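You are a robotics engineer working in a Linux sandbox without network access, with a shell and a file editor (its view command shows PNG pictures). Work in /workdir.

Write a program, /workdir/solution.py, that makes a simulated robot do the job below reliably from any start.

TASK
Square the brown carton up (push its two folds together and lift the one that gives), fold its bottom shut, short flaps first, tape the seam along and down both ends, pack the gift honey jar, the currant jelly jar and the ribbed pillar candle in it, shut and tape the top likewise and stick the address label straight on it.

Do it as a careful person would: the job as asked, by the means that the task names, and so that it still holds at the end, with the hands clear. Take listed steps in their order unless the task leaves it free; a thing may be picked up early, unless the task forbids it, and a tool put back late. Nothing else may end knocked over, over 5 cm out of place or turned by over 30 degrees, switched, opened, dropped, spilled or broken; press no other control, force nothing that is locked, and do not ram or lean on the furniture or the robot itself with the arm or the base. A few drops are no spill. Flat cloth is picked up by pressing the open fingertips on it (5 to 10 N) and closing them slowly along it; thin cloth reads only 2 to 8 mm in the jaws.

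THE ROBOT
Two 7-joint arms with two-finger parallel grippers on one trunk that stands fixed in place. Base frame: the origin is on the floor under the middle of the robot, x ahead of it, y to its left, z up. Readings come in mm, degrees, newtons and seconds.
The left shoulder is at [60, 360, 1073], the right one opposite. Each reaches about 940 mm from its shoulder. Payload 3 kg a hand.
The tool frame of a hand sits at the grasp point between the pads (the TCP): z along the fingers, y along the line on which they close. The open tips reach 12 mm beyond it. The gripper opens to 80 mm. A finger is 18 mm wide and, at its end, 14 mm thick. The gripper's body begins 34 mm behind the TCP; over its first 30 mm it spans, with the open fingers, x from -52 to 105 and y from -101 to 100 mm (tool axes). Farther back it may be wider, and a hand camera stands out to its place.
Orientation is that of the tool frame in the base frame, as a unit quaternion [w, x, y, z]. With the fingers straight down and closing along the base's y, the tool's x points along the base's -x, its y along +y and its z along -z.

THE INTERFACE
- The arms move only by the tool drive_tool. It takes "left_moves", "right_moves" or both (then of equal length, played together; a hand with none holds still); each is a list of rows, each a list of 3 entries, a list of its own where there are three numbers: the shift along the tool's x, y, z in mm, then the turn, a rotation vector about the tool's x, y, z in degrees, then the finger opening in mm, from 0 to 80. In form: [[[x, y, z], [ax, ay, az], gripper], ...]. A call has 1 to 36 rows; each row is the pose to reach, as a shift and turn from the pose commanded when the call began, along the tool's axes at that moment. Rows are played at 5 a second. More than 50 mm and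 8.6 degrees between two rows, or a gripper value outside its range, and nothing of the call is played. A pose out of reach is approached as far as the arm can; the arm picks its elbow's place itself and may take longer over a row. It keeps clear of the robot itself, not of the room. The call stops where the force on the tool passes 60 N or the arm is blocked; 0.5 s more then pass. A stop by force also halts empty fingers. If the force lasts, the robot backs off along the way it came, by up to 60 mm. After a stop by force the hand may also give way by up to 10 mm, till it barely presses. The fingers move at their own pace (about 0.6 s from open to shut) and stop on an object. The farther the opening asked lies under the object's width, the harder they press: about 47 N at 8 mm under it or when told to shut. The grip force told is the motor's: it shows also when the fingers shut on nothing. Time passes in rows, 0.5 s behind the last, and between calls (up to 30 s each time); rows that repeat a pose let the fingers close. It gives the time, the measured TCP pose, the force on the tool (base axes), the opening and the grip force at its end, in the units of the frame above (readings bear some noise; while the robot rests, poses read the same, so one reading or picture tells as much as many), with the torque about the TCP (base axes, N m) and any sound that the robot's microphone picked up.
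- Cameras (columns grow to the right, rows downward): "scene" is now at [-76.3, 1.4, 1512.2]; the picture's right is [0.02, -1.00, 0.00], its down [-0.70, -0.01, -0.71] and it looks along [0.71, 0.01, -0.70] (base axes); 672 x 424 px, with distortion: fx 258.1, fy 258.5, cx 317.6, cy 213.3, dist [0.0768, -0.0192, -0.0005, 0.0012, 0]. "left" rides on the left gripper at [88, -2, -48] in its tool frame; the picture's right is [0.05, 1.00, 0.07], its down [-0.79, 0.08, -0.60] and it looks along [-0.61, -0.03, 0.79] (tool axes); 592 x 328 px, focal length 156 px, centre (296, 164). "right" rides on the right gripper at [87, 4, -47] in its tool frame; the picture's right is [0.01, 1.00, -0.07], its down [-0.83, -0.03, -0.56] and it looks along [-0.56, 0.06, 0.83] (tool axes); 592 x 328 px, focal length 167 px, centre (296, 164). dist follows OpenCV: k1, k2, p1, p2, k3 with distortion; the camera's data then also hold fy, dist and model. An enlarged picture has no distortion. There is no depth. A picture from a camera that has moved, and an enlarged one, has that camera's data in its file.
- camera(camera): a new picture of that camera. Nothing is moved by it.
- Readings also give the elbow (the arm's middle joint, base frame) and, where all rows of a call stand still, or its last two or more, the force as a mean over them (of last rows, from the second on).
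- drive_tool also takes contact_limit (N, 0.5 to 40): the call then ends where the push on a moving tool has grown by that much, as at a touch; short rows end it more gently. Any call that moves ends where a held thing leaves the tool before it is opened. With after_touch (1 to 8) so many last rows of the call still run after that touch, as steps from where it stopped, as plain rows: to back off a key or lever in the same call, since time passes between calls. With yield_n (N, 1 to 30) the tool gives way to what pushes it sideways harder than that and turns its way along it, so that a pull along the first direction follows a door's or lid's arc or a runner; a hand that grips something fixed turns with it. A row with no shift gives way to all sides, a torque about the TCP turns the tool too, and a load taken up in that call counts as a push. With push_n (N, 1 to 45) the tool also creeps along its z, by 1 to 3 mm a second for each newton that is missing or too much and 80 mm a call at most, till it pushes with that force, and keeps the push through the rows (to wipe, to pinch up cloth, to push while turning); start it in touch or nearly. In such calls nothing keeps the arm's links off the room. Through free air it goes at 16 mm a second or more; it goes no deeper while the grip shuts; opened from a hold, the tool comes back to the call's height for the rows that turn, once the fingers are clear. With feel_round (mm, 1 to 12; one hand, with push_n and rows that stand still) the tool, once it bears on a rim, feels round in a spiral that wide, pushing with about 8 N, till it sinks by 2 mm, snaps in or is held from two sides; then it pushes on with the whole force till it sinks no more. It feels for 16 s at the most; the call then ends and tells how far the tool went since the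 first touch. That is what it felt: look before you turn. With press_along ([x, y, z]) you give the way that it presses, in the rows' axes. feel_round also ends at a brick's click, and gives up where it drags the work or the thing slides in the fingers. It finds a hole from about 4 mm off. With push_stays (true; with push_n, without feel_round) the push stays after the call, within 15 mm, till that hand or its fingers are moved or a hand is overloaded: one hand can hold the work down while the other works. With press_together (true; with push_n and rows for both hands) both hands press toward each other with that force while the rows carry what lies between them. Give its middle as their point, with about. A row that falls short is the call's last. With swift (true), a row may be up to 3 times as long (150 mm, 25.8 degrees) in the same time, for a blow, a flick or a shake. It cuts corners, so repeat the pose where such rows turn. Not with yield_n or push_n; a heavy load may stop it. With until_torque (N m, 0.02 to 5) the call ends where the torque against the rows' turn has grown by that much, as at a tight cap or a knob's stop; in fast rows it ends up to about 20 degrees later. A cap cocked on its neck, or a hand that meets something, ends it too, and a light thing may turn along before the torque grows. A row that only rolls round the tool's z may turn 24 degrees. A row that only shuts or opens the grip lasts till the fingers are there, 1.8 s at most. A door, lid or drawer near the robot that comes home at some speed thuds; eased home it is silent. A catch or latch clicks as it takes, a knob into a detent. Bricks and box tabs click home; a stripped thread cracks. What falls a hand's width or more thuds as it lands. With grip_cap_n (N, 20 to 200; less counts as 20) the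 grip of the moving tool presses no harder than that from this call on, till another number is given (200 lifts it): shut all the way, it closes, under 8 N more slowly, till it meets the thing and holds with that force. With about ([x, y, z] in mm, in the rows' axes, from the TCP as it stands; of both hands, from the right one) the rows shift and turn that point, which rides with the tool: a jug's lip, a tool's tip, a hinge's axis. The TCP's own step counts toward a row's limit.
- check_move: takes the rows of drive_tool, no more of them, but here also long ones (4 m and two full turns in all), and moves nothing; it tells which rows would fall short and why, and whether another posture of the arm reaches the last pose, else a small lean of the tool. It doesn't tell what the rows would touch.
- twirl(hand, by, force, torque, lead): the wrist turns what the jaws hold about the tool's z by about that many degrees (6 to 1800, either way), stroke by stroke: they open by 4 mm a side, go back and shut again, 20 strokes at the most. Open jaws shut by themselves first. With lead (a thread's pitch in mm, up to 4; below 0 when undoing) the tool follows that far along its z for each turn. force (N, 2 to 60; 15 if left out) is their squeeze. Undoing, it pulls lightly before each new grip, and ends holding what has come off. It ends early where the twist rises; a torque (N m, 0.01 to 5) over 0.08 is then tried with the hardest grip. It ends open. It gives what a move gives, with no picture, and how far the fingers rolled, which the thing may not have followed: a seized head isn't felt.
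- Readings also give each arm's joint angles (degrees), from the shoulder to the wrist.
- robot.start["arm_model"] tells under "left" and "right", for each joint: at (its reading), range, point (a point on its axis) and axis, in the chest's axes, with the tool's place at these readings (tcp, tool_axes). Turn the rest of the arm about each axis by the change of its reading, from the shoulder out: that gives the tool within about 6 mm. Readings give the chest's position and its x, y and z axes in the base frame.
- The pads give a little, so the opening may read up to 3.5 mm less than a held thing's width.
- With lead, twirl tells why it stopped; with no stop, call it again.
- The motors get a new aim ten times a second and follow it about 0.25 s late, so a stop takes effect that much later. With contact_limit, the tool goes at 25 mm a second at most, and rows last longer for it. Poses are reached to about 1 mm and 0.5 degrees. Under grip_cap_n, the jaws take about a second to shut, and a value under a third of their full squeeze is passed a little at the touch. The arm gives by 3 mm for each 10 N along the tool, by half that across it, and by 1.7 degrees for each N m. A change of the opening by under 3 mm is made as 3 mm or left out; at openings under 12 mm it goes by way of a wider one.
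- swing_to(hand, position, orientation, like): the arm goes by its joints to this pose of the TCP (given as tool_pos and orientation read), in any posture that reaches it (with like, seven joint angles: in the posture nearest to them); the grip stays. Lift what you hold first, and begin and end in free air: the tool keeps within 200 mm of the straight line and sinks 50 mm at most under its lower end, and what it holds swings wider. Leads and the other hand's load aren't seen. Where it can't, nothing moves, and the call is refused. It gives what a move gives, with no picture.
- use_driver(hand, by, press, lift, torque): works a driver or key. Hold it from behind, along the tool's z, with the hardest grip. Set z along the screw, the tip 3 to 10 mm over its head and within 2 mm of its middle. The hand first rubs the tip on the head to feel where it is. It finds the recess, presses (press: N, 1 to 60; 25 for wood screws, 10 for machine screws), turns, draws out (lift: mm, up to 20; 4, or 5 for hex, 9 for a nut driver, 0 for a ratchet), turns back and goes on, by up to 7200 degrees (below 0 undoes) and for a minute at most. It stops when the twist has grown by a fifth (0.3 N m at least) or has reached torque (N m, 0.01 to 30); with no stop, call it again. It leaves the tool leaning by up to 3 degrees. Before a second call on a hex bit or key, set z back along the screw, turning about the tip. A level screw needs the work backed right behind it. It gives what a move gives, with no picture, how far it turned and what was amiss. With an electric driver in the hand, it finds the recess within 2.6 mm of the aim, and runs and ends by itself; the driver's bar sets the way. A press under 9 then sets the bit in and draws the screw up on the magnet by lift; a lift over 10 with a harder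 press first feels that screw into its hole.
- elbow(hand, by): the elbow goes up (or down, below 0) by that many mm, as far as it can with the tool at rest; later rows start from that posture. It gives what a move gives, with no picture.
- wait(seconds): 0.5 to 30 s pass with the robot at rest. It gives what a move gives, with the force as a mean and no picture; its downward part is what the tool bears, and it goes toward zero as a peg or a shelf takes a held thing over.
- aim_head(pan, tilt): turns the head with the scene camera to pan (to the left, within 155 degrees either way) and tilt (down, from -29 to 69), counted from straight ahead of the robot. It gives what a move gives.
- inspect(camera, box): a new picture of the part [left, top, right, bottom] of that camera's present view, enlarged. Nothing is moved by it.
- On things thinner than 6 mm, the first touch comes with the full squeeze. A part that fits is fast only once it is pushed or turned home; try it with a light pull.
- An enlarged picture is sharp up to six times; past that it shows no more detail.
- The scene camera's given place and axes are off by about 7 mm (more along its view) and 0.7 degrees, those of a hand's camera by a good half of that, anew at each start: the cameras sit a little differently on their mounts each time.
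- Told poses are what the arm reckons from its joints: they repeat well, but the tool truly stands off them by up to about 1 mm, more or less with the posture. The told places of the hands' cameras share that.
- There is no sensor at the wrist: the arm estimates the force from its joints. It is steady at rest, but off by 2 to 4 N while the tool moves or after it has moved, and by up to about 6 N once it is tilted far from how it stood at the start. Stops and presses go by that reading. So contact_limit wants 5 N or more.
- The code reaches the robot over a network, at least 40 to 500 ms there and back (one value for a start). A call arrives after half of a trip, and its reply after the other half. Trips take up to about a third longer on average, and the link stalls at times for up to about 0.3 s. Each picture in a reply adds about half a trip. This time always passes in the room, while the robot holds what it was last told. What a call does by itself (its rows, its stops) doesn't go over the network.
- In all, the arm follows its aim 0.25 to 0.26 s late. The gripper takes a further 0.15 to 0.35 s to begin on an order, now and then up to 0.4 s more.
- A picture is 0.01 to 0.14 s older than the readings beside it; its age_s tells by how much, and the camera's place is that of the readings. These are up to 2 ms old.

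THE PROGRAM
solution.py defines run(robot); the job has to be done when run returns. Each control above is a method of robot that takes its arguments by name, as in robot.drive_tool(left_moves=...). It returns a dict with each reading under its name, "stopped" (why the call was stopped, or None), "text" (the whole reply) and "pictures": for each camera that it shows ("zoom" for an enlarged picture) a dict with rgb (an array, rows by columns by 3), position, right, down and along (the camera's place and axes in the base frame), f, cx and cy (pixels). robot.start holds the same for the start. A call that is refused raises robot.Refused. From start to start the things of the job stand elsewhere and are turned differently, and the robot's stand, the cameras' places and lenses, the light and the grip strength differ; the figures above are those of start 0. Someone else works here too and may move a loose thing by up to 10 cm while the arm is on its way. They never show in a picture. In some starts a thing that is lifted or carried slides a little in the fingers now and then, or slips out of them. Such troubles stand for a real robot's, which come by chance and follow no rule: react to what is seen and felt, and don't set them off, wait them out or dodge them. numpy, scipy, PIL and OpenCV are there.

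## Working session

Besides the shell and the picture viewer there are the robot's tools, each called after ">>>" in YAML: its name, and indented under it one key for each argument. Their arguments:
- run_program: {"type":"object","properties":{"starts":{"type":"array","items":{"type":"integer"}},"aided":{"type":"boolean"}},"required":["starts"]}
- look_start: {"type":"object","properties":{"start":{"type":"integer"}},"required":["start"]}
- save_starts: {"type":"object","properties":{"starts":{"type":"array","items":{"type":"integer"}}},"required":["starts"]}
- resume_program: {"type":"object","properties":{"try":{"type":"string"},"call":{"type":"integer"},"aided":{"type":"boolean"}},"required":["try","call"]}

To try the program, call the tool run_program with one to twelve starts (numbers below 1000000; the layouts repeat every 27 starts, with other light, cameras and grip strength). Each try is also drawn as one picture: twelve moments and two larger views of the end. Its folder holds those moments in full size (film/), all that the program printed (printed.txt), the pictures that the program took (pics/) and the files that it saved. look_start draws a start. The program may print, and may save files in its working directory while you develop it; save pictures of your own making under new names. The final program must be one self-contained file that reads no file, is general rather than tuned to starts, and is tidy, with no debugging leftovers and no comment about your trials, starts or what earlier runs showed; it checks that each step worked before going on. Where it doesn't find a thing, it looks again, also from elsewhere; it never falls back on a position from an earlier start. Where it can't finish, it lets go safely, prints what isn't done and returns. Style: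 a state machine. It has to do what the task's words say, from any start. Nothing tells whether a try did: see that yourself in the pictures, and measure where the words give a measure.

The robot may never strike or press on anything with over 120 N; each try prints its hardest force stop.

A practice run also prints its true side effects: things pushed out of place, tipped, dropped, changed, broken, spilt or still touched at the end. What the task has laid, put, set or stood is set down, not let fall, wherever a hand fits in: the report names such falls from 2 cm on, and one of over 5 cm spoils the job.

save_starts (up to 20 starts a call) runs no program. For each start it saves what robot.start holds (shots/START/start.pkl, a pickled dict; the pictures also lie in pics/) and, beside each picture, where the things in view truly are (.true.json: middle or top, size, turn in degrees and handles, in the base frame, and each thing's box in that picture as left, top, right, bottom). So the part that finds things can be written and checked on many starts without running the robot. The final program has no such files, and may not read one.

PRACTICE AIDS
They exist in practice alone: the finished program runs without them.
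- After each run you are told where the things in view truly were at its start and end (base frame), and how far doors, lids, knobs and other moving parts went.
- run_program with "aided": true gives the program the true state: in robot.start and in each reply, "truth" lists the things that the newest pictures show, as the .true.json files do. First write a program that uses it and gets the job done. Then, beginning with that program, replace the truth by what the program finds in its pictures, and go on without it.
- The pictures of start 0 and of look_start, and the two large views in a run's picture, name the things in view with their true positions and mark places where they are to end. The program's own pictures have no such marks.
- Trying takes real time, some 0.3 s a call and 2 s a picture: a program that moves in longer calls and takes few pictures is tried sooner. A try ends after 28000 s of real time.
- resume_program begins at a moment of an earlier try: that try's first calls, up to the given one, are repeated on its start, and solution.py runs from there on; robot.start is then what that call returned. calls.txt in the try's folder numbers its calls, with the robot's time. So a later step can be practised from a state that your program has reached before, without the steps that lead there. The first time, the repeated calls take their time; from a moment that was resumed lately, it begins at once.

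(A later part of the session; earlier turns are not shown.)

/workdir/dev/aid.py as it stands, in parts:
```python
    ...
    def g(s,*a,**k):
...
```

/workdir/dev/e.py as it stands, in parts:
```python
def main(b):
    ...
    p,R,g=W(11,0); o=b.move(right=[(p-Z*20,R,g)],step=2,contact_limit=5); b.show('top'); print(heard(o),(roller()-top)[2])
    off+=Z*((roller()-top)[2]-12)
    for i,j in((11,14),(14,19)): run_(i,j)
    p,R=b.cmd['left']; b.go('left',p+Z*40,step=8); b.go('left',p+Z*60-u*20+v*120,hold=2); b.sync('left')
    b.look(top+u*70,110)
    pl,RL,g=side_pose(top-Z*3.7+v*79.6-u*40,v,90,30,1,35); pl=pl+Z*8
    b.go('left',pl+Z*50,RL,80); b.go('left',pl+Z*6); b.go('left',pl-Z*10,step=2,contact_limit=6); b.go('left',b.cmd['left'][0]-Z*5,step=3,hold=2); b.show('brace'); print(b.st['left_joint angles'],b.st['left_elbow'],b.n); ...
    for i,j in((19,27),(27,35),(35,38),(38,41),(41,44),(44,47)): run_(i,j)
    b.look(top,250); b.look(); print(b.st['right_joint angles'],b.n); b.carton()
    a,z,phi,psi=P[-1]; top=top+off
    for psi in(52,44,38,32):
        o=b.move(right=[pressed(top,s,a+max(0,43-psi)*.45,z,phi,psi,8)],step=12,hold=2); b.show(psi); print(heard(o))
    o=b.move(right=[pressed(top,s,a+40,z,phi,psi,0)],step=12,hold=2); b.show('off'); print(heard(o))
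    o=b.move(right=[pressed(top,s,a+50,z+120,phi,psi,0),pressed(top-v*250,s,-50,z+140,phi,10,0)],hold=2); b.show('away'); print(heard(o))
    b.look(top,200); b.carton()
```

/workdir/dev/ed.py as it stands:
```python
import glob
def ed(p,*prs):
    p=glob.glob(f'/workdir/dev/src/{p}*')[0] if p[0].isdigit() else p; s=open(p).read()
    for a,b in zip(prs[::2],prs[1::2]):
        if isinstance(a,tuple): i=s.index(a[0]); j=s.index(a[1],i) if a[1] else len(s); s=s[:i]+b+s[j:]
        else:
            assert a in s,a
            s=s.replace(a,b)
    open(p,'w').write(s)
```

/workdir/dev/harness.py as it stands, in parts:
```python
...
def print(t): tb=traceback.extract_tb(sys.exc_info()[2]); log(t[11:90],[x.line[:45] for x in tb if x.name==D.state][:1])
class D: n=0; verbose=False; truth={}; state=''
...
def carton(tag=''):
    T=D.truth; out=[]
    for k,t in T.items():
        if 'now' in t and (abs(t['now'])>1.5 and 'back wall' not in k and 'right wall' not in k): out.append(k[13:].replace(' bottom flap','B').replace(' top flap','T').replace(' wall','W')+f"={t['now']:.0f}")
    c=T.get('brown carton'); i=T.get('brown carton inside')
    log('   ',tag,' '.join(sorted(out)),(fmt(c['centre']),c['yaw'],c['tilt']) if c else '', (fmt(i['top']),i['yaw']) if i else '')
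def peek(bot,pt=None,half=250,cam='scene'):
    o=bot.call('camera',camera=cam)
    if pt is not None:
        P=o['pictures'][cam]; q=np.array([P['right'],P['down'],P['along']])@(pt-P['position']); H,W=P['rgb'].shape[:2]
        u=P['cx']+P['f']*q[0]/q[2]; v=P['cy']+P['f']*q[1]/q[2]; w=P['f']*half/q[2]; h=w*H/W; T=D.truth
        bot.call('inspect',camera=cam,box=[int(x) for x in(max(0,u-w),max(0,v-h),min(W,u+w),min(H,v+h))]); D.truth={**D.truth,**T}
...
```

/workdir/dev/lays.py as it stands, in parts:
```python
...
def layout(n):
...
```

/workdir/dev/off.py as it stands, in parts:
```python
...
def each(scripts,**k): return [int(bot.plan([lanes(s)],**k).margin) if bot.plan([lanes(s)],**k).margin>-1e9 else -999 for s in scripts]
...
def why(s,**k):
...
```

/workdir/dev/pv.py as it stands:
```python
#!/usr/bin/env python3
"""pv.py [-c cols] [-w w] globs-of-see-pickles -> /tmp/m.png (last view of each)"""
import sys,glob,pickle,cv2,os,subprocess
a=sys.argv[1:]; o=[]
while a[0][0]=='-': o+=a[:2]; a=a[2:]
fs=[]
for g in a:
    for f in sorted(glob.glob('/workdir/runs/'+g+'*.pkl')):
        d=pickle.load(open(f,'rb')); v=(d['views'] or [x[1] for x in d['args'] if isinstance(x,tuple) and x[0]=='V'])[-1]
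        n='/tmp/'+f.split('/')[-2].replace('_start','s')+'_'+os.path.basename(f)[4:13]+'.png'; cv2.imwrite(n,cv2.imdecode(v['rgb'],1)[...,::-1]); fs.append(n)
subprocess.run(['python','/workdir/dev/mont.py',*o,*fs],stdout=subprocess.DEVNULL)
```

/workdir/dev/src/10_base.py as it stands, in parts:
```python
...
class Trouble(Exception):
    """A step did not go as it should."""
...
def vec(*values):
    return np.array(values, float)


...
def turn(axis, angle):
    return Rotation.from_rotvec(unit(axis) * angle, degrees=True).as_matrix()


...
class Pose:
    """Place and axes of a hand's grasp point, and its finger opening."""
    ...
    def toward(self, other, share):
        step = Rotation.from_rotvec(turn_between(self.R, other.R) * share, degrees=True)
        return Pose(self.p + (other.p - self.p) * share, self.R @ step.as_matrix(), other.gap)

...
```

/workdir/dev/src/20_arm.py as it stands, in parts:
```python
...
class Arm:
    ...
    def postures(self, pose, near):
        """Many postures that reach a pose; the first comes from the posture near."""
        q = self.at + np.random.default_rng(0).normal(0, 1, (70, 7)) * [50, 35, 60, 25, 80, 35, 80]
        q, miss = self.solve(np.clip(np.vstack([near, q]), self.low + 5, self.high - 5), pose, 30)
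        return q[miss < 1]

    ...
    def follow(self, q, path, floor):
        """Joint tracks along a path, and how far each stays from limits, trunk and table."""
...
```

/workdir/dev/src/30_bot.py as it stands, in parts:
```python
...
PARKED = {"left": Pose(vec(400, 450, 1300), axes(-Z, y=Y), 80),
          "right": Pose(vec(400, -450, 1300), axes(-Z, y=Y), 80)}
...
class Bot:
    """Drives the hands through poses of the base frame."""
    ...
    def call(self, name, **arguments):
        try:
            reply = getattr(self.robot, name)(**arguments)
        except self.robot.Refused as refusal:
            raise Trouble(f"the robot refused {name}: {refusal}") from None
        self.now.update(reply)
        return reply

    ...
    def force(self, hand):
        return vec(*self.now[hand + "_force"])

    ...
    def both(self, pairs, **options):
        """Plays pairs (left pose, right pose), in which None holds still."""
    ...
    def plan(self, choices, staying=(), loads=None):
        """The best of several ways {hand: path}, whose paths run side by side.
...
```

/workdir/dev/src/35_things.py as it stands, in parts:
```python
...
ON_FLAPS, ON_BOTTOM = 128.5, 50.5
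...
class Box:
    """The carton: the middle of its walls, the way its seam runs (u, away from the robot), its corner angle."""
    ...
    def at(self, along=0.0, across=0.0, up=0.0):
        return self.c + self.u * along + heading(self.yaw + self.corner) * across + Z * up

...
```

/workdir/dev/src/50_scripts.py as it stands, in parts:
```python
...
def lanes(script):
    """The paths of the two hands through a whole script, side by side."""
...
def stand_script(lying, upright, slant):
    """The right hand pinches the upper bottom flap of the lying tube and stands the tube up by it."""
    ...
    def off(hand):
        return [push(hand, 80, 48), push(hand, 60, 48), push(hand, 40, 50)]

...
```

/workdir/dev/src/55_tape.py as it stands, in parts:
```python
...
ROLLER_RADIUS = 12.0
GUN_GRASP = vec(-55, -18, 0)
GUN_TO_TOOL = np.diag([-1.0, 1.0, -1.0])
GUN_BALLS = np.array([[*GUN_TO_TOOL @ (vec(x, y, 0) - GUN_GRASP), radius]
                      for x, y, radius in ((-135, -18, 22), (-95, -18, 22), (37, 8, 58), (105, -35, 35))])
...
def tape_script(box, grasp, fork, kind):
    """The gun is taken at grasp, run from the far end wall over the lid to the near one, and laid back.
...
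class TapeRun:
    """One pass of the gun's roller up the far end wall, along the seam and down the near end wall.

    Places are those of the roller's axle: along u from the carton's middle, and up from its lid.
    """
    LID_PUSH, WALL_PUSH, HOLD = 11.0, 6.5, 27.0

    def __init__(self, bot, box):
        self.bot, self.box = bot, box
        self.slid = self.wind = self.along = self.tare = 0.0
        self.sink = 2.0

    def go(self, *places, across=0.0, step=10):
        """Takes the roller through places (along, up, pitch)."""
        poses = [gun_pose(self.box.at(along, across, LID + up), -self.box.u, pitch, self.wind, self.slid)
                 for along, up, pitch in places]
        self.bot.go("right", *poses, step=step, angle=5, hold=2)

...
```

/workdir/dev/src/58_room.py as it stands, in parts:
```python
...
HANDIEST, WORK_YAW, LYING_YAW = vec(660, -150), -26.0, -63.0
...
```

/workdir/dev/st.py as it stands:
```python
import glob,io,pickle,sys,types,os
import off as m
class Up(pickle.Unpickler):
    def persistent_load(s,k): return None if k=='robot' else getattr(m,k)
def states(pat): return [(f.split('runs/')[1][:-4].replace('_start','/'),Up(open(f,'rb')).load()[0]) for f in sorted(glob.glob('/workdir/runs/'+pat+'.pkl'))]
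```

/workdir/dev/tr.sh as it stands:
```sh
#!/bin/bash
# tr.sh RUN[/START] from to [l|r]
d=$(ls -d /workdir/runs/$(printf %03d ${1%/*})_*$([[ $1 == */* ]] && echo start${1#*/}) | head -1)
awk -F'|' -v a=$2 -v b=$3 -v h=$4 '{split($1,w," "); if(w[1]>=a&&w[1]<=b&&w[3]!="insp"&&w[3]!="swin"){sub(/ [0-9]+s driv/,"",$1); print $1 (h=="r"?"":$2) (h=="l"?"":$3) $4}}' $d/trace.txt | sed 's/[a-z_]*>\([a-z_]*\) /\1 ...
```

View /tmp/m.png

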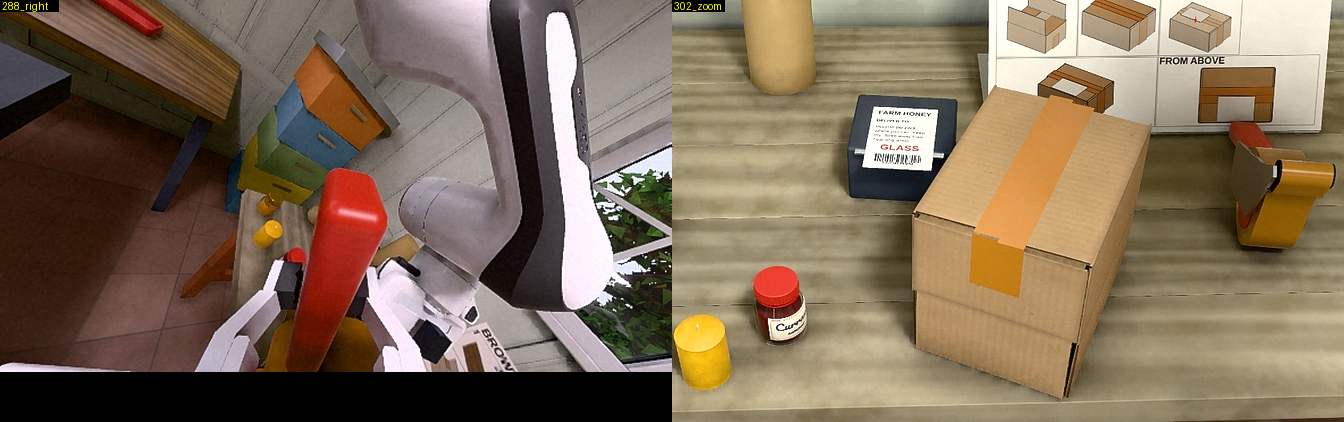

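```bash
cd /workdir/dev
python - <<'E'
from ed import ed
ed('55','GUN_GRASP = vec(-55, -18, 0)','GUN_GRASP = vec(-42, -18, 0)','11.0, 6.5, 27.0','11.0, 6.0, 27.0')
from st import *
from off import *
import off
(n,j),=states('074_start13/st_0097*'); off.bot=b=j.bot
box=Box(j.layout.spot+Z*ON_FLAPS,WORK_YAW); print(j.lying,box)
for s in (20,30,12): print(why(stand_script(j.lying,box,s)))
p=b.plan([lanes(stand_script(j.lying,box,s)) for s in (20,30,12)]); print(p.choice); A=b.arms['right']; print(A.follow(p.postures['right'][None],p.paths['right'],b.floor)[0][0][::2])
for n,j in states('07[04]*/st_*_tape'):
    off.bot=b=j.bot; b.aim['right']=PARKED['right']; b.now['right_joint angles']=b.home['right']; g=j.gun; grasp=Pose(g.at(*GUN_GRASP[:2],28),turn(Z,g.yaw)@GUN_TO_TOOL,0)
    print(n,each([tape_script(j.box,grasp,b.aim['left'],k) for k in(0,1,-1)],staying=['left'],loads={'right':GUN_BALLS}),why(tape_script(j.box,grasp,b.aim['left'],0),staying=['left'],loads={'right':GUN_BALLS}).split('|',2)[2])
E
sed -n '98,108p' ../runs/074_start13/calls.txt | tr '\n' ';'; echo 'TRIES=1' > x.py; python b.py -r 74/0 123 -s fold_long
```

```text
Box(c=array([ 653., -293.,  738.]), yaw=np.float64(-62.77394256372086), corner=np.float64(84.13824144938201)) Box(c=array([ 660., -190.,  866.]), yaw=-26.0, corner=90.0)
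20 | right 20 (j4 20 @aloft; trunk 100 @set down0)
7 | right 7 (j4 7 @leave0; trunk 111 @leave0)
15 | right 15 (j4 15 @aloft; trunk 89 @aloft)
0
[[-16. -11. -16. 154.  97.  81. -54.]
 [-15.  21. -14. 147. 106.  91. -76.]
 [ -7.   9. -10. 145. 108.  75. -62.]
 [ -2.  -1.  -6. 139.  93.  58. -36.]
 [  1.   0.  -3. 129.  72.  54. -11.]
 [  4.   6.  -0. 116.  50.  58.  10.]
 [  8.  17.   1.  99.  32.  67.  26.]
 [ 13.  32.   1.  78.  19.  81.  36.]
 [ 15.  43.   0.  66.  13.  87.  39.]]
070/0/st_0180_tape [14, 14, 14]  right 15 (j5 15 @finish3; trunk 86 @finish3) | apart 63 @start2 l7/end- hh 60
070/13/st_0213_tape [12, 12, 12]  right 12 (j4 12 @finish3; trunk 90 @finish2) | apart 71 @start2 l7/end- hh 68
074/17/st_0247_tape [16, 16, -236]  right 17 (j5 21 @finish2; trunk 33 @back0) | apart 57 @start2 l7/end- hh 53
074/3/st_0175_tape [17, 18, 18]  right 18 (j4 18 @finish3; trunk 100 @finish3) | apart 70 @start2 l7/end- hh 66
074/6/st_0196_tape [14, 14, 14]  right 15 (j4 15 @finish3; trunk 98 @finish2) | apart 68 @start2 l7/end- hh 65
074/8/st_0193_tape [20, 20, 20]  right 21 (j4 21 @finish3; trunk 98 @finish3) | apart 60 @start2 l7/end- hh 56
074/8/st_0440_tape [18, 18, 18]  right 18 (j5 18 @finish2; trunk 105 @finish2) | apart 63 @start2 l7/end- hh 59
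98 198.3 s drive_tool;99 201.7 s swing_to;100 203.5 s drive_tool;101 206.6 s drive_tool;102 211.1 s drive_tool;103 217.2 s drive_tool;104 220.8 s drive_tool;105 222.6 s drive_tool;106 224.3 s drive_tool;107 226.8 s swing_to;108 227.2 s camera;resume 074_start0 call 123
ok
```

>>> resume_program:
  try: "074_start0"
  call: 123
  aided: true

```text
start 0: the program ran to its end; ended at 275 s after 17 calls; force stops 0; side effects: none; picture: runs/082_start0/film.png
truly, at the start (base frame, mm): brown carton middle [772.0, -215.0, 745.0], turned -96.0 degrees; gift honey jar middle [678.0, 147.0, 778.0], turned 37.0 degrees; brown carton inside top [730.0, -211.0, 826.0], turned -96.0 degrees; currant jelly jar middle [652.0, -59.0, 778.0], turned 50.0 degrees; ribbed pillar candle middle [758.0, 200.0, 773.0], turned -77.0 degrees; address label middle [835.0, 16.0, 818.0], turned -85.0 degrees; brown carton back bottom flap middle [666.0, -365.0, 754.0], turned to 0.0 degrees (shut 90.0, open 0.0); parcel string ball middle [819.0, 265.0, 773.0], turned -55.0 degrees; brown carton right bottom flap middle [667.0, -395.0, 747.0], turned to -0.0 degrees (shut 90.0, open 0.0); brown carton front bottom flap middle [683.0, -206.0, 745.0], turned to 0.0 degrees (shut 90.0, open 0.0); brown carton left bottom flap middle [691.0, -176.0, 751.0], turned to 0.0 degrees (shut 90.0, open 0.0); brown carton back wall middle [755.0, -374.0, 754.0], turned to 178.0 degrees (shut 90.0, open 0.0)
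truly, at the end (base frame, mm): brown carton middle [641.0, -212.0, 872.0], turned -22.0 degrees; gift honey jar middle [678.0, 147.0, 778.0], turned 37.0 degrees; brown carton inside top [672.0, -137.0, 914.0], turned -22.0 degrees; currant jelly jar middle [585.0, 162.0, 778.0], turned 48.0 degrees; ribbed pillar candle middle [758.0, 200.0, 773.0], turned -77.0 degrees; address label middle [835.0, 16.0, 818.0], turned -85.0 degrees
truly, parts that move: brown carton back bottom flap turns from 90 (shut) to 0 (open) degrees: 0 at the start, -3.3 to 0.4 on the way, -1.4 at the end; brown carton right bottom flap turns from 90 (shut) to 0 (open) degrees: -0 at the start, -0 to 72 on the way, 38.3 at the end; brown carton front bottom flap turns from 90 (shut) to 0 (open) degrees: 0 at the start, -133.2 to 0.4 on the way, -69 at the end; brown carton left bottom flap turns from 90 (shut) to 0 (open) degrees: 0 at the start, -0.1 to 1.5 on the way, 1.5 at the end; brown carton back wall turns from 90 (shut) to 0 (open) degrees: 178 at the start, 45 to 178 on the way, 94 at the end; brown carton back top flap turns from 90 (shut) to 0 (open) degrees: 0 at the start, 0 to 1.7 on the way, 1.7 at the end; brown carton left wall turns from 90 (shut) to 0 (open) degrees: 2 at the start, 2 to 135 on the way, 86 at the end; brown carton left top flap turns from 90 (shut) to 0 (open) degrees: 0 at the start, 0 to 0.8 on the way, 0.7 at the end
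```

```bash
cd /workdir/dev; ./tr.sh 82 123 136; python pv.py '074_start0/see_0123_up' '074_start3/see_0138_up'
```

```text
126 fold_short approach l* 577,-118,1041 F1,-1,0 T0.2,0.2,-0.2 g43.4/0 r* 830,-207,1060 F0,1,0 T-0.2,-0.3,-0.1 g0/19 
127 gently straddle l* 576,-118,986 F0,-1,2 T0.2,0.1,0 g43.4/0 r 830,-208,1060 F1,1,0 T-0.1,-0.2,0 g0/19 
128 jaws l* 576,-118,986 F0,0,0 T0.1,0.1,0 g3.4/24 r 830,-208,1060 F1,1,0 T-0.1,-0.2,0 g0/20 
129 fold_short draw l* 574,-112,986 F0,1,5 T0.2,0.2,-0.1 g3.4/24 r 830,-208,1060 F1,1,0 T-0.1,-0.1,0 g0/20 
130 bear l* 574,-112,986 F-1,0,12 T0.3,0.2,-0.1 g3.4/24 r 830,-208,1060 F1,1,0 T-0.1,-0.2,0 g0/20 
131 bear l* 574,-112,986 F-2,0,13 T0.3,0.3,-0.1 g3.4/24 r 830,-208,1060 F1,1,0 T-0.1,-0.1,0 g0/19 
132 fold_short behind first l 575,-112,986 F-2,1,14 T0.3,0.3,0 g3.4/24 r* 817,-200,991 F0,2,0 T-0.2,-0.3,0.1 g0/20 
133 gently crease first l 575,-110,986 F-1,2,0 T0,0.2,0 g3.4/24 r* 781,-206,945 F0,0,5 T-0.3,0,0 g79.6/0 TOUCH
134 jaws l* 575,-112,986 F0,0,1 T0.1,0.1,0.1 g19.4/0 r 780,-206,946 F2,2,6 T-0.3,0.1,-0.1 g79.6/0 
135 back_off l* 576,-111,1033 F0,0,-2 T0,0.1,0 g19.4/0 r* 780,-205,1030 F-1,3,-4 T-0.4,-0.5,0 g80/0 
136 park l* 489,118,1071 F0,0,1 T0.1,0.1,0 g19.4/0 r* 626,-238,1069 F0,3,-1 T-0.2,-0.3,0 g80/0 
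```

```bash
cd /workdir/dev; cat > x.py <<'E'
TRIES=1
_g=Bot.gently
def gently(s,pairs,limit=26):
    if limit!=30: return _g(s,pairs,limit)
    s.both(pairs[:3],step=10); last=pairs[2][1]
    for _,p in pairs[3:]:
        for k in (1,2,3):
            s.go('right',last.toward(p,k/3),step=10,hold=2)
            if k==3 or s.force('right')[2]>25: s.call('camera',camera='scene'); carton(D.n)
            if s.force('right')[2]>35: peek(s,s.aim['right'].p,170); s.call('camera',camera='right'); s.call('camera',camera='left'); raise Trouble('jam')
        last=p
Bot.gently=gently
E
python b.py -r 74/0 123 -s fold_long
```

```text
resume 074_start0 call 123
ok
```

>>> resume_program:
  try: "074_start0"
  call: 123
  aided: true

```text
start 0: the program ran to its end; ended at 290 s after 40 calls; force stops 0; side effects: none; picture: runs/083_start0/film.png
truly, at the start (base frame, mm): brown carton middle [772.0, -215.0, 745.0], turned -96.0 degrees; gift honey jar middle [678.0, 147.0, 778.0], turned 37.0 degrees; brown carton inside top [730.0, -211.0, 826.0], turned -96.0 degrees; currant jelly jar middle [652.0, -59.0, 778.0], turned 50.0 degrees; ribbed pillar candle middle [758.0, 200.0, 773.0], turned -77.0 degrees; address label middle [835.0, 16.0, 818.0], turned -85.0 degrees; brown carton back bottom flap middle [666.0, -365.0, 754.0], turned to 0.0 degrees (shut 90.0, open 0.0); parcel string ball middle [819.0, 265.0, 773.0], turned -55.0 degrees; brown carton right bottom flap middle [667.0, -395.0, 747.0], turned to -0.0 degrees (shut 90.0, open 0.0); brown carton front bottom flap middle [683.0, -206.0, 745.0], turned to 0.0 degrees (shut 90.0, open 0.0); brown carton left bottom flap middle [691.0, -176.0, 751.0], turned to 0.0 degrees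 (shut 90.0, open 0.0); brown carton back wall middle [755.0, -374.0, 754.0], turned to 178.0 degrees (shut 90.0, open 0.0)
truly, at the end (base frame, mm): brown carton middle [650.0, -212.0, 872.0], turned -23.0 degrees; gift honey jar middle [678.0, 147.0, 778.0], turned 37.0 degrees; brown carton inside top [681.0, -136.0, 914.0], turned -23.0 degrees; currant jelly jar middle [585.0, 162.0, 778.0], turned 48.0 degrees; ribbed pillar candle middle [758.0, 200.0, 773.0], turned -77.0 degrees; address label middle [835.0, 16.0, 818.0], turned -85.0 degrees
truly, parts that move: brown carton back bottom flap turns from 90 (shut) to 0 (open) degrees: 0 at the start, -7.6 to 0.4 on the way, -1.3 at the end; brown carton right bottom flap turns from 90 (shut) to 0 (open) degrees: -0 at the start, -0 to 103.6 on the way, 98.4 at the end; brown carton front bottom flap turns from 90 (shut) to 0 (open) degrees: 0 at the start, -69.2 to 0 on the way, -69.1 at the end; brown carton left bottom flap turns from 90 (shut) to 0 (open) degrees: 0 at the start, 0 to 3.4 on the way, 1 at the end; brown carton back wall turns from 90 (shut) to 0 (open) degrees: 178 at the start, 92.4 to 178 on the way, 92.4 at the end; brown carton left wall turns from 90 (shut) to 0 (open) degrees: 82.2 at the start, 82.2 to 87.6 on the way, 87.6 at the end; brown carton left top flap turns from 90 (shut) to 0 (open) degrees: 0.7 at the start, 0.7 to 0.7 on the way, 0.7 at the end; brown carton back top flap turns from 90 (shut) to 0 (open) degrees: 1.3 at the start, 1.1 to 1.3 on the way, 1.1 at the end
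```

```bash
cd /workdir/dev; cat ../runs/083*/log.txt; ./tr.sh 83 133 156 r | grep -v came
```

```text
=fold_short@123
    136 frontB=-69 frontT=2 leftW=86 rightB=42 ('648,-215,872', -21.0, 90) ('677,-139,914', -21.0)
    140 backB=-2 frontB=-69 frontT=2 leftW=86 rightB=54 ('648,-216,872', -21.0, 90) ('677,-139,914', -21.0)
    144 backB=-4 frontB=-69 frontT=2 leftW=86 rightB=62 ('648,-215,872', -21.0, 90) ('677,-138,914', -21.0)
    148 backB=-6 frontB=-69 frontT=2 leftW=86 rightB=70 ('649,-214,872', -21.0, 90) ('678,-138,914', -21.0)
    150 backB=-7 frontB=-69 leftW=86 rightB=71 ('649,-214,872', -21.0, 90) ('678,-138,914', -21.0)
    152 backB=-8 frontB=-69 leftW=86 rightB=73 ('649,-214,872', -21.0, 90) ('678,-137,914', -21.0)
fold_short: jam ['bot.gently(script["crease first"], 30)']
== end @161 t=290
    end  ('650,-212,872', -23.0, 90) ('681,-136,914', -23.0)
133 gently crease first r* 792,-208,979 F5,-1,2 T0,-0.3,0 g79.2/0 
134 gently crease first r* 792,-211,975 F4,0,1 T-0.1,-0.1,0.1 g79.4/0 
135 gently crease first r* 792,-212,973 F2,3,4 T-0.1,0,-0.1 g79.8/0 
137 gently crease first r* 789,-210,970 F1,4,6 T-0.1,-0.1,-0.1 g79.8/0 
138 gently crease first r* 787,-209,966 F0,3,6 T-0.2,0.1,0 g80/0 
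139 gently crease first r* 785,-208,963 F0,5,7 T-0.3,0,0 g80/1 
141 gently crease first r* 784,-207,960 F-2,4,9 T-0.1,0.1,-0.1 g80/1 
142 gently crease first r* 782,-207,956 F-2,3,10 T-0.1,0.4,-0.1 g80/2 
143 gently crease first r* 782,-206,953 F-2,4,13 T0.1,0.6,0 g80/0 
145 gently crease first r* 781,-206,949 F-1,3,14 T0.1,0.7,0 g80/1 
146 gently crease first r* 780,-206,947 F-1,1,17 T0.1,0.8,0 g80/0 
147 gently crease first r* 780,-205,945 F-1,1,21 T0.3,0.9,0.1 g80/0 
149 gently crease first r* 780,-205,943 F-3,1,28 T0.4,1.1,0.1 g80/1 
151 gently crease first r* 780,-204,941 F-6,1,36 T0.6,1.5,0 g80/0 
```

```bash
cd /workdir/dev && ls && wc -l src/*.py && cat x.py | head -80
```

```text
aid.py
arm.py
b.py
bak
cam.py
common.py
e.py
ed.py
harness.py
kin.py
last.sh
lay.py
lays.py
ld.py
lg.sh
lib0.py
lint.py
log.txt
mk.sh
mont.py
off.py
old_roll.py
pv.py
reach1.py
reach2.py
rp.py
src
st.py
sv.py
t1.py
t2.py
t3.py
t4.py
t5.py
tg.py
tr.sh
x.py
  120 src/10_base.py
   92 src/20_arm.py
  224 src/30_bot.py
   59 src/35_things.py
  211 src/40_vision.py
  186 src/45_eyes.py
  294 src/50_scripts.py
  137 src/55_tape.py
   47 src/57_label.py
  106 src/58_room.py
  467 src/60_job.py
 1943 total
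TRIES=1
_g=Bot.gently
def gently(s,pairs,limit=26):
    if limit!=30: return _g(s,pairs,limit)
    s.both(pairs[:3],step=10); last=pairs[2][1]
    for _,p in pairs[3:]:
        for k in (1,2,3):
            s.go('right',last.toward(p,k/3),step=10,hold=2)
            if k==3 or s.force('right')[2]>25: s.call('camera',camera='scene'); carton(D.n)
            if s.force('right')[2]>35: peek(s,s.aim['right'].p,170); s.call('camera',camera='right'); s.call('camera',camera='left'); raise Trouble('jam')
        last=p
Bot.gently=gently
```

```bash
cd /workdir/dev && cat src/60_job.py
```

```text
# ---------------------------------------------------------------- the job

SIDES = ((1, 1), (-1, 1), (1, -1), (-1, -1))
IN_CARTON = {HONEY: (47, -8, 180), JELLY: (-52, -8, 0), CANDLE: (-3, 42, -90)}
FLAT_HEIGHT = 13.2
TRIES, VISITS = 3, 16


class Job:
    """The state machine. Each state does one step, checks it and names the next state."""

    AGAIN = {"clear_way": "survey", "nudge": "survey", "square": "survey", "stand_up": "find_carton",
             "fetch_gun": "fold_long", "tape": "fold_long", "take_label": "make_room", "stick_label": "make_room"}

    def __init__(self, robot):
        self.bot = Bot(robot)
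        self.eyes = Eyes(self.bot)
        self.troubles, self.visits = Counter(), Counter()
        self.undone = ["squaring the carton", "taping its bottom", "packing", "taping its top", "labelling"]
        self.unpacked = list(GOODS)
        self.goods = {}
        self.held = None

    def run(self):
        state = "prepare"
        while state != "end":
            state = self.step(state)
        print("Not done: " + ", ".join(self.undone) if self.undone else "The parcel is ready.")

    def step(self, state):
        self.visits[state] += 1
        try:
            require(self.visits[state] <= VISITS, "the work does not get on")
            return getattr(self, state)()
        except Trouble as trouble:
            print(f"Trouble in {state}: {trouble}")
            self.troubles[state, len(self.undone), len(self.unpacked)] += 1
            if self.back_off() and self.tries(state) < TRIES:
                return self.AGAIN.get(state, state)
            return "end"

    def tries(self, state):
        return self.troubles[state, len(self.undone), len(self.unpacked)]

    @property
    def bottom_shut(self):
        return "taping its bottom" not in self.undone

    # ------------------------------------------------------------ helpers of several states

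    def back_off(self):
        """Puts back what is held, and takes the hands away from the work. Tells whether that went well."""
        bot = self.bot
        for _ in range(TRIES):
            try:
                if self.held:
                    self.put_back()
                for hand in HANDS:
                    bot.settle(hand)
                    if bot.aim[hand].gap < 3:
                        bot.jaws(hand, min(80, bot.gap(hand) + 16))
                bot.move(**{hand: [bot.aim[hand].up(np.clip(bot.floor + 230 - bot.aim[hand].p[2], 0, 130))]
                            for hand in HANDS}, step=15)
                bot.park()
                return True
            except Trouble as trouble:
                print(f"Trouble in backing off: {trouble}")
        return False

    def put_back(self):
        (hand, way), self.held = self.held, None
        self.bot.go(hand, *way, step=25, hold=2)
        self.set_down(hand, 60)

    def set_down(self, hand, depth):
        require(self.bot.touch(hand, -Z * depth), "nothing is felt under the thing to set down")
        self.held = None
        self.bot.jaws(hand, min(80, self.bot.gap(hand) + 18))

    def see(self, *flaps, doubts=(8, 8, 8, 8)):
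        """Finds the upright carton anew, and gives the angles of its upper flaps, which are expected near flaps."""
        self.box, self.flaps = self.eyes.upright_carton(self.box, flaps or self.flaps, doubts)
        return self.flaps

    def find_goods(self):
        """Looks where the goods stand now; one that is hidden is taken to be where it was last seen."""
        middle = vec(BENCH[0], self.label.c[1] + 90, self.eyes.table)
        view = self.eyes.look(middle, (220, 340), height=35)
        for good in self.unpacked:
            with suppress(Trouble):
                self.goods[good] = self.eyes.good(view, good, middle, (240, 340))
            require(good in self.goods, f"the {good.name} is not to be seen")

    def others(self, good):
        return [place for other, place in self.goods.items() if other is not good]

    def grips(self, hand, good, yaws):
        """The poses in which a hand can take a good without touching its neighbours."""
        place = self.goods[good]
        posts = np.vstack([self.layout.fixtures, goods_posts(self.others(good))])
        inward = heading(azimuth(SHOULDERS[hand] - place[:2]))
        tilt = turn(np.cross(Z, inward), np.interp(stretch(hand, place), [740, 850], [0, 30]))
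        poses = [Pose(place + Z * good.grip, tilt @ axes(-Z, x=heading(yaw)), 66) for yaw in yaws]
        return [(yaw, pose.jaws(0)) for yaw, pose in zip(yaws, poses) if room(hand_balls({"grip": lefts([pose])}), posts).min() > 4]

    def carry(self, good, goal, scripts):
        """Takes a good to its goal by one of the scripts, unless it has been moved meanwhile. Tells whether it did."""
        bot = self.bot
        script = bot.begin(scripts)
        (hand, _), = lanes(script).items()
        bot.both(script["approach"], hold=1)
        was = self.goods[good]
        now = self.eyes.good_below(hand, good, was, 125, self.others(good))
        if norm(now - was) > 14:
            self.goods[good] = now
            bot.park()
            return False
        bot.gently(script["reach"], 8)
        bot.jaws(hand, 0, grip_cap_n=28)
        require(abs(bot.gap(hand) - 2 * good.radius) < 7, f"the {good.name} is not in the jaws")
        self.held = hand, [bot.aim[hand].up(height) for height in (190, 25)]
        bot.both(script["lift"], step=10, hold=1)
        bot.both(script["carry"], step=25)
        bot.both(script["lower"], step=20, hold=2)
        require(bot.gap(hand) > good.radius, f"the {good.name} has left the jaws")
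        self.set_down(hand, 45)
        self.part_with(hand, good, goal, script["leave"])
        bot.shift(hand, Z * 130)
        bot.park()
        return True

    def part_with(self, hand, good, place, leave):
        """Takes the open hand off a good, and strips the good off on the ground if it comes up with a finger."""
        down = self.bot.aim[hand]
        for deeper in (3, 7, 12, 16):
            self.bot.go(hand, down.up(-deeper), step=5, contact_limit=12)
            self.bot.both(leave, step=12, hold=2)
            with suppress(Trouble):
                self.eyes.good_below(hand, good, place, 18)
                self.goods[good] = place
                return
        raise Trouble(f"the {good.name} does not stand where it was set down")

    def move_aside(self, good, balls, handy):
        """Stands a good on bare table clear of some balls; where handy, within the right hand's reach."""
        place, edge = self.goods[good], self.layout.edge
        view = self.eyes.look(vec(edge.c[0] + 150, 230, self.eyes.table), (180, 330))
        places = [p for p in self.eyes.bare_places(view, edge, vec(edge.c[0], -80, 0))
                  if stretch("left", p) < 740 and all(norm(p - other) > 85 for other in self.goods.values())]
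        places = [p for p, spare in zip(places, room(balls, goods_posts(places))) if spare > 22]
        require(places, f"there is no room for the {good.name}")
        goal = min(places, key=lambda p: max(740, stretch("right", p)) + 0.05 * norm(p - place))
        require(not handy or stretch("right", goal) < stretch("right", place) - 10, f"the {good.name} is out of reach")
        self.carry(good, goal, [carry_script("left", grip, grip.by(goal - place), 100)
                                for _, grip in self.grips("left", good, (180, 150, 210, 120, 90, 240, 0))])

    # ------------------------------------------------------------ states: getting ready

    def prepare(self):
        """Shows the fingers to the cameras, to learn how these sit."""
        bot, eyes, sightings = self.bot, self.eyes, []
        for pair in bot.begin([showing_script(20 * self.tries("prepare"))])["show"]:
            bot.both([pair], hold=2)
            sightings += eyes.sight_fingers("scene", "left") + eyes.sight_fingers("scene", "right")
        require(eyes.calibrate("scene", sightings) >= 5, "the head camera does not make out the fingers")
        for hand in HANDS:
            eyes.calibrate(hand, eyes.sight_fingers(hand, hand))
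        bot.park()
        return "feel_table"

    def feel_table(self):
        bot, eyes = self.bot, self.eyes
        over = Pose(eyes.flat_carton(eyes.overview()).at(80, 0, 70), axes(-Z, y=heading(70)), 80)
        bot.both(bot.begin([{"down": rights([over.up(110), over])}])["down"], hold=2)
        require(bot.touch("right", -Z * 100), "the table is not felt")
        eyes.table = bot.pose("right").p[2] - FINGER_END - FLAT_HEIGHT
        bot.floor = eyes.table + 60
        bot.shift("right", Z * 120)
        bot.park()
        return "survey"

    def survey(self):
        """Finds all things, and what has to be moved before the carton can be opened."""
        eyes = self.eyes
        view = eyes.overview()
        self.flat = eyes.lying_carton(eyes.flat_carton(view))
        self.label = eyes.label(view)
        self.gun = eyes.gun(view, BENCH, BENCH_HALF, 2.5)
        self.layout = Layout(eyes.table_edge(view, self.flat), self.label, self.gun)
        self.find_goods()
        self.opening = next((opening for opening in islice(self.layout.openings(self.flat), 25)
                             if self.bot.plan([lanes(opening.nudge or square_script(self.flat, opening.lying))]).margin > 2), None)
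        require(self.opening, "there is no room to open the carton")
        self.needed = np.vstack([self.opening.balls, self.layout.work_balls])
        self.in_way = [good for good, spare in zip(self.goods, room(self.needed, goods_posts(self.goods.values()))) if spare < 12]
        return "clear_way" if self.in_way else "nudge" if self.opening.nudge else "square"

    def clear_way(self):
        self.move_aside(min(self.in_way, key=lambda good: stretch("left", self.goods[good])), self.needed, False)
        return "survey"

    def approach_flat(self, script):
        """Brings the hands over the flat carton. Tells whether that still lies as it did."""
        self.bot.both(self.bot.begin([script])["approach"][:1], hold=1)
        now = self.eyes.lying_carton(self.flat)
        require(max(norm(now.at(along) - self.flat.at(along)) for along in (-110, 270)) < 6, "the carton has been moved")
        self.bot.both(script["approach"][1:], hold=2)

    def nudge(self):
        bot, script = self.bot, self.opening.nudge
        self.approach_flat(script)
        bot.gently(script["push"], 14)
        bot.both(script["leave"], step=20)
        bot.park()
        return "survey"

    # ------------------------------------------------------------ states: the carton

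    def square(self):
        bot, lying = self.bot, self.opening.lying
        script = square_script(self.flat, lying)
        self.approach_flat(script)
        bot.both(script["land"], step=8, hold=1)
        bot.both(script["squeeze"], step=5, hold=2)
        bot.both(script["give"], step=12, hold=1)
        bot.both(script["open"], step=12, hold=1)
        bot.both(script["clear"])
        bot.both(script["lean"], step=10)
        bot.both(script["crease"], step=3, contact_limit=14)
        bot.both(script["leave"], step=10)
        bot.park()
        self.lying = self.eyes.lying_carton(replace(lying, corner=80), (15, 15, 6, 12))
        require(self.lying.corner > 55, "the carton has not opened")
        return "stand_up"

    def stand_up(self):
        bot = self.bot
        self.box = Box(self.layout.spot + Z * ON_FLAPS, WORK_YAW)
        script = bot.begin([stand_script(self.lying, self.box, slant) for slant in (20, 30, 12)])
        bot.both(script["approach"])
        bot.gently(script["reach"], 8)
        bot.jaws("right", 0, grip_cap_n=25)
        bot.both(script["raise"], hold=2)
        bot.both(script["set down"], step=6, hold=1)
        bot.jaws("right", 30)
        bot.both(script["leave"])
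        bot.park()
        self.box = replace(self.box, corner=self.lying.corner, c=self.box.at(-HALF_WIDTH * cos(self.lying.corner)))
        self.see(0, 0, 0, 0, doubts=(3, 3, 3, 3))
        self.undone.remove("squaring the carton")
        return "spread"

    def spread(self):
        bot, found = self.bot, self.box
        self.box = Box(vec(*self.layout.spot[:2], found.c[2]), WORK_YAW + 90 - found.corner, found.corner)
        script = bot.begin([spread_script(found, self.box, self.bottom_shut)])
        bot.both(script["approach"])
        bot.gently(script["straddle"], 8)
        bot.jaws("left", 0, grip_cap_n=25)
        bot.both(script["draw"], step=10, hold=2)
        bot.bear("left", 14)
        bot.both(script["enter"], step=25)
        bot.gently(script["bend right"])
        bot.both(script["off right"], step=20)
        if self.bottom_shut:
            bot.both(script["anchor"], step=15, hold=2)
            bot.bear("right", 30)
        bot.jaws("left", 44)
        if self.bottom_shut:
            bot.gently(script["bend left"])
            bot.both(script["off left"], step=20)
            bot.gently(script["bend near"])
        bot.both(script["leave"], step=25)
        bot.park()
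        _, _, left, right = self.see(*((-18, 0, -54, -66) if self.bottom_shut else (0, 0, 0, -66)))
        require(right < -45 and (left < -40 or not self.bottom_shut), "the long flaps have not stayed open")
        return "pack" if self.bottom_shut else "fold_short"

    def fold_short(self):
        bot, found = self.bot, self.box
        goals = [Box(vec(*self.layout.spot[:2], found.c[2]), WORK_YAW + more) for more in (0, -4)]
        first, second = HANDS if found.corner > 90 else HANDS[::-1]
        scripts = [short_flaps_script(found, goal, first, self.bottom_shut, 106 if self.bottom_shut else 112) for goal in goals]
        script = bot.begin(scripts)
        self.box = goals[scripts.index(script)]
        bot.both(script["approach"])
        bot.gently(script["straddle"], 8)
        bot.jaws(second, 0, grip_cap_n=25)
        bot.both(script["draw"], step=10, hold=2)
        bot.bear(second, 16)
        bot.both(script["behind first"], step=25)
        bot.gently(script["crease first"], 30)
        bot.both(script["anchor"], step=15, hold=2)
        bot.bear(first, 26)
        bot.jaws(second, 16)
        bot.both(script["behind second"], step=25)
        bot.gently(script["crease second"])
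        bot.both(script["leave"], step=20)
        bot.park()
        near, far, _, _ = self.see(57, 57, *self.flaps[2:])
        require(min(near, far) > 40, "the short flaps have not stayed folded")
        return "fold_long"

    def fold_long(self):
        bot = self.bot
        script = bot.begin([long_flaps_script(self.box, self.flaps, sides, pitch) for pitch in (0, 15) for sides in SIDES])
        bot.both(script["approach"], step=30)
        bot.gently(script["keep"])
        bot.bear("right", 26)
        bot.gently(script["fold left"])
        bot.bear("left", 22)
        bot.both(script["behind right"], step=25)
        bot.gently(script["fold right"])
        bot.bear("right", 18)
        bot.both(script["release"], step=20)
        bot.gently(script["fork"])
        bot.bear("left", 18)
        bot.both(script["leave"], step=30)
        bot.park("right")
        require(min(self.see(90, 90, 90, 90, doubts=(0.5, 0.5, 3, 3))) > 80, "the long flaps are not held shut")
        return "fetch_gun"

    def turn_over(self):
        bot, box, spot = self.bot, self.box, self.layout.spot
        goals = [Box(spot + vec(0, aside, ON_BOTTOM), yaw) for aside, yaw in ((-20, -20), (-40, -14))]
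        scripts = [flip_script(box, goal, (16, 0), kind) for goal in goals for kind in (0, 1, -1)]
        script = bot.begin(scripts)
        bot.both(script["approach"], step=30)
        bot.both(script["brace"], step=4, hold=2)
        bot.bear("left", 30)
        bot.both(script["reach"], step=5, hold=2)
        bot.jaws("right", 0, grip_cap_n=25)
        bot.both(script["clear"], step=25, hold=1)
        bot.both(script["roll"], step=20, hold=1)
        bot.both(script["set down"], step=8, hold=2)
        bot.jaws("right", 24)
        bot.both(script["leave"], step=12, hold=1)
        bot.park()
        self.box = goals[scripts.index(script) // 3]
        self.see(4, 0, 0, 0)
        return "spread"

    # ------------------------------------------------------------ states: tape

    def fetch_gun(self):
        bot, eyes = self.bot, self.eyes
        rough = eyes.gun(eyes.overview(), BENCH, BENCH_HALF, 2.5)
        self.gun = gun = eyes.gun(eyes.look(rough.at(-35, 0, 40), 140), rough.c, 200, 1)
        grasp = Pose(gun.at(*GUN_GRASP[:2], 28), turn(Z, gun.yaw) @ GUN_TO_TOOL, 0)
        self.taping = script = bot.begin([tape_script(self.box, grasp, bot.aim["left"], kind) for kind in (0, 1, -1)],
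                                         staying=["left"], loads={"right": GUN_BALLS})
        bot.go("right", script["approach"][0][1], hold=1)
        now = eyes.gun(eyes.look(gun.at(-35, 0, 40), 200, "right"), gun.c, 280, 1)
        if norm(now.c - gun.c) > 12:
            bot.park("right")
            return "fetch_gun"
        bot.both(script["approach"][1:])
        bot.gently(script["reach"], 10)
        bot.jaws("right", 0, grip_cap_n=200)
        require(abs(bot.gap("right") - 21) < 5, "the gun's handle is not in the jaws")
        self.held = "right", [pose for _, pose in script["back"][-2:] + script["lay"]]
        bot.both(script["lift"], step=20)
        bot.both(script["bring"], step=30)
        return "tape"

    def tape(self):
        bot, script, run = self.bot, self.taping, TapeRun(self.bot, self.box)
        bot.bear("left", run.HOLD)
        bot.both(script["true up"], step=10, hold=2)
        bot.both(script["rise"], step=20)
        run.land(50, -60)
        run.climb()
        run.land(96)
        run.roll_to(70)
        bot.both(script["change"][:-1], step=20, hold=1)
        bot.settle("left")
        bot.go("left", script["change"][-1][0].up(-3), step=8, hold=2)
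        bot.bear("left", run.HOLD)
        run.roll_to(-95)
        run.descend()
        run.cut()
        bot.both(script["back"], step=30)
        bot.both(script["lay"], step=20, hold=2)
        self.set_down("right", 30)
        bot.move(left=[bot.aim["left"].up(70)], right=[bot.aim["right"].up(110)], step=20)
        bot.park()
        require(min(self.see(90, 90, 88, 88, doubts=(0.5, 0.5, 5, 5))) > 78, "the tape does not hold the flaps")
        if self.bottom_shut:
            self.undone.remove("taping its top")
            return "make_room"
        self.undone.remove("taping its bottom")
        return "turn_over"

    # ------------------------------------------------------------ states: goods and label

    def pack(self):
        self.find_goods()
        good, box = self.unpacked[0], self.box
        along, across, camera = IN_CARTON[good]
        place, scripts = box.at(along, across, 2 * CARD - ON_BOTTOM), []
        for hand in sorted(HANDS, key=lambda hand: max(stretch(hand, place), stretch(hand, self.goods[good]))):
            if stretch(hand, self.goods[good]) < 770:
                scripts += [carry_script(hand, grip, Pose(place + Z * good.grip, turn(Z, box.yaw + camera - yaw) @ grip.R, 0), 190)
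                            for yaw, grip in self.grips(hand, good, box.yaw + camera + vec(0, 45, -45, 90, -90, 180))]
        if self.bot.plan([lanes(script) for script in scripts]).margin < 2:
            self.move_aside(good, card_balls(slabs(box, self.flaps, [90] * 4)) + vec(0, 0, -40, 25), True)
        elif self.carry(good, place, scripts):
            self.unpacked.remove(good)
            self.see()
        if self.unpacked:
            return "pack"
        self.undone.remove("packing")
        return "fold_short"

    def make_room(self):
        """Pushes the parcel aside if it stands where the hand has to go for the label."""
        bot, box = self.bot, self.box
        self.label = self.eyes.label(self.eyes.overview())
        script = label_script(self.label, label_place(box))
        hand = hand_balls({part: script[part] for part in ("approach", "reach")})
        travel = next(travel for travel in range(0, 500, 10)
                      if clearance(card_balls(slabs(replace(box, c=box.at(0, -travel)), [90] * 4, [90] * 4)), hand) > 12)
        if travel == 0:
            return "take_label"
        script = bot.begin([shove_script(box, travel + 10)])
        bot.both(script["approach"])
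        bot.gently(script["push"], 16)
        bot.both(script["leave"], step=20)
        bot.park()
        self.box = replace(box, c=box.at(0, -travel - 10))
        self.see()
        return "make_room"

    def take_label(self):
        bot = self.bot
        self.labelling = script = bot.begin([label_script(self.label, label_place(self.box))])
        bot.both(script["approach"], step=25)
        bot.gently(script["reach"], 8)
        bot.jaws("left", 0, grip_cap_n=25)
        bot.both(script["peel"], step=6, hold=1)
        return "stick_label"

    def stick_label(self):
        bot, script, place = self.bot, self.labelling, label_place(self.box)
        bot.both(script["carry"], step=20, hold=2)
        bot.both(script["lay"], step=8, hold=2)
        dabbing = bot.begin([{"hold": lefts([bot.aim["left"]]), **dab_script(place, lean)} for lean in (15, 5, 25)], staying=["left"])
        bot.both(dabbing["approach"], step=25)
        for i, (_, dab) in enumerate(dabbing["dabs"]):
            bot.go("right", bot.aim["right"].up(10), dab.up(10), step=10, hold=1)
            require(bot.touch("right", -Z * 25), "the lid is not felt under the label")
            bot.bear("right", 14)
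            if i == 0:
                bot.jaws("left", 10)
                bot.both(script["let go"], step=6)
                bot.both(script["leave"], step=25)
                bot.park("left")
        bot.shift("right", Z * 80, step=20)
        bot.park()
        self.undone.remove("labelling")
        return "end"


def run(robot):
    Job(robot).run()
```

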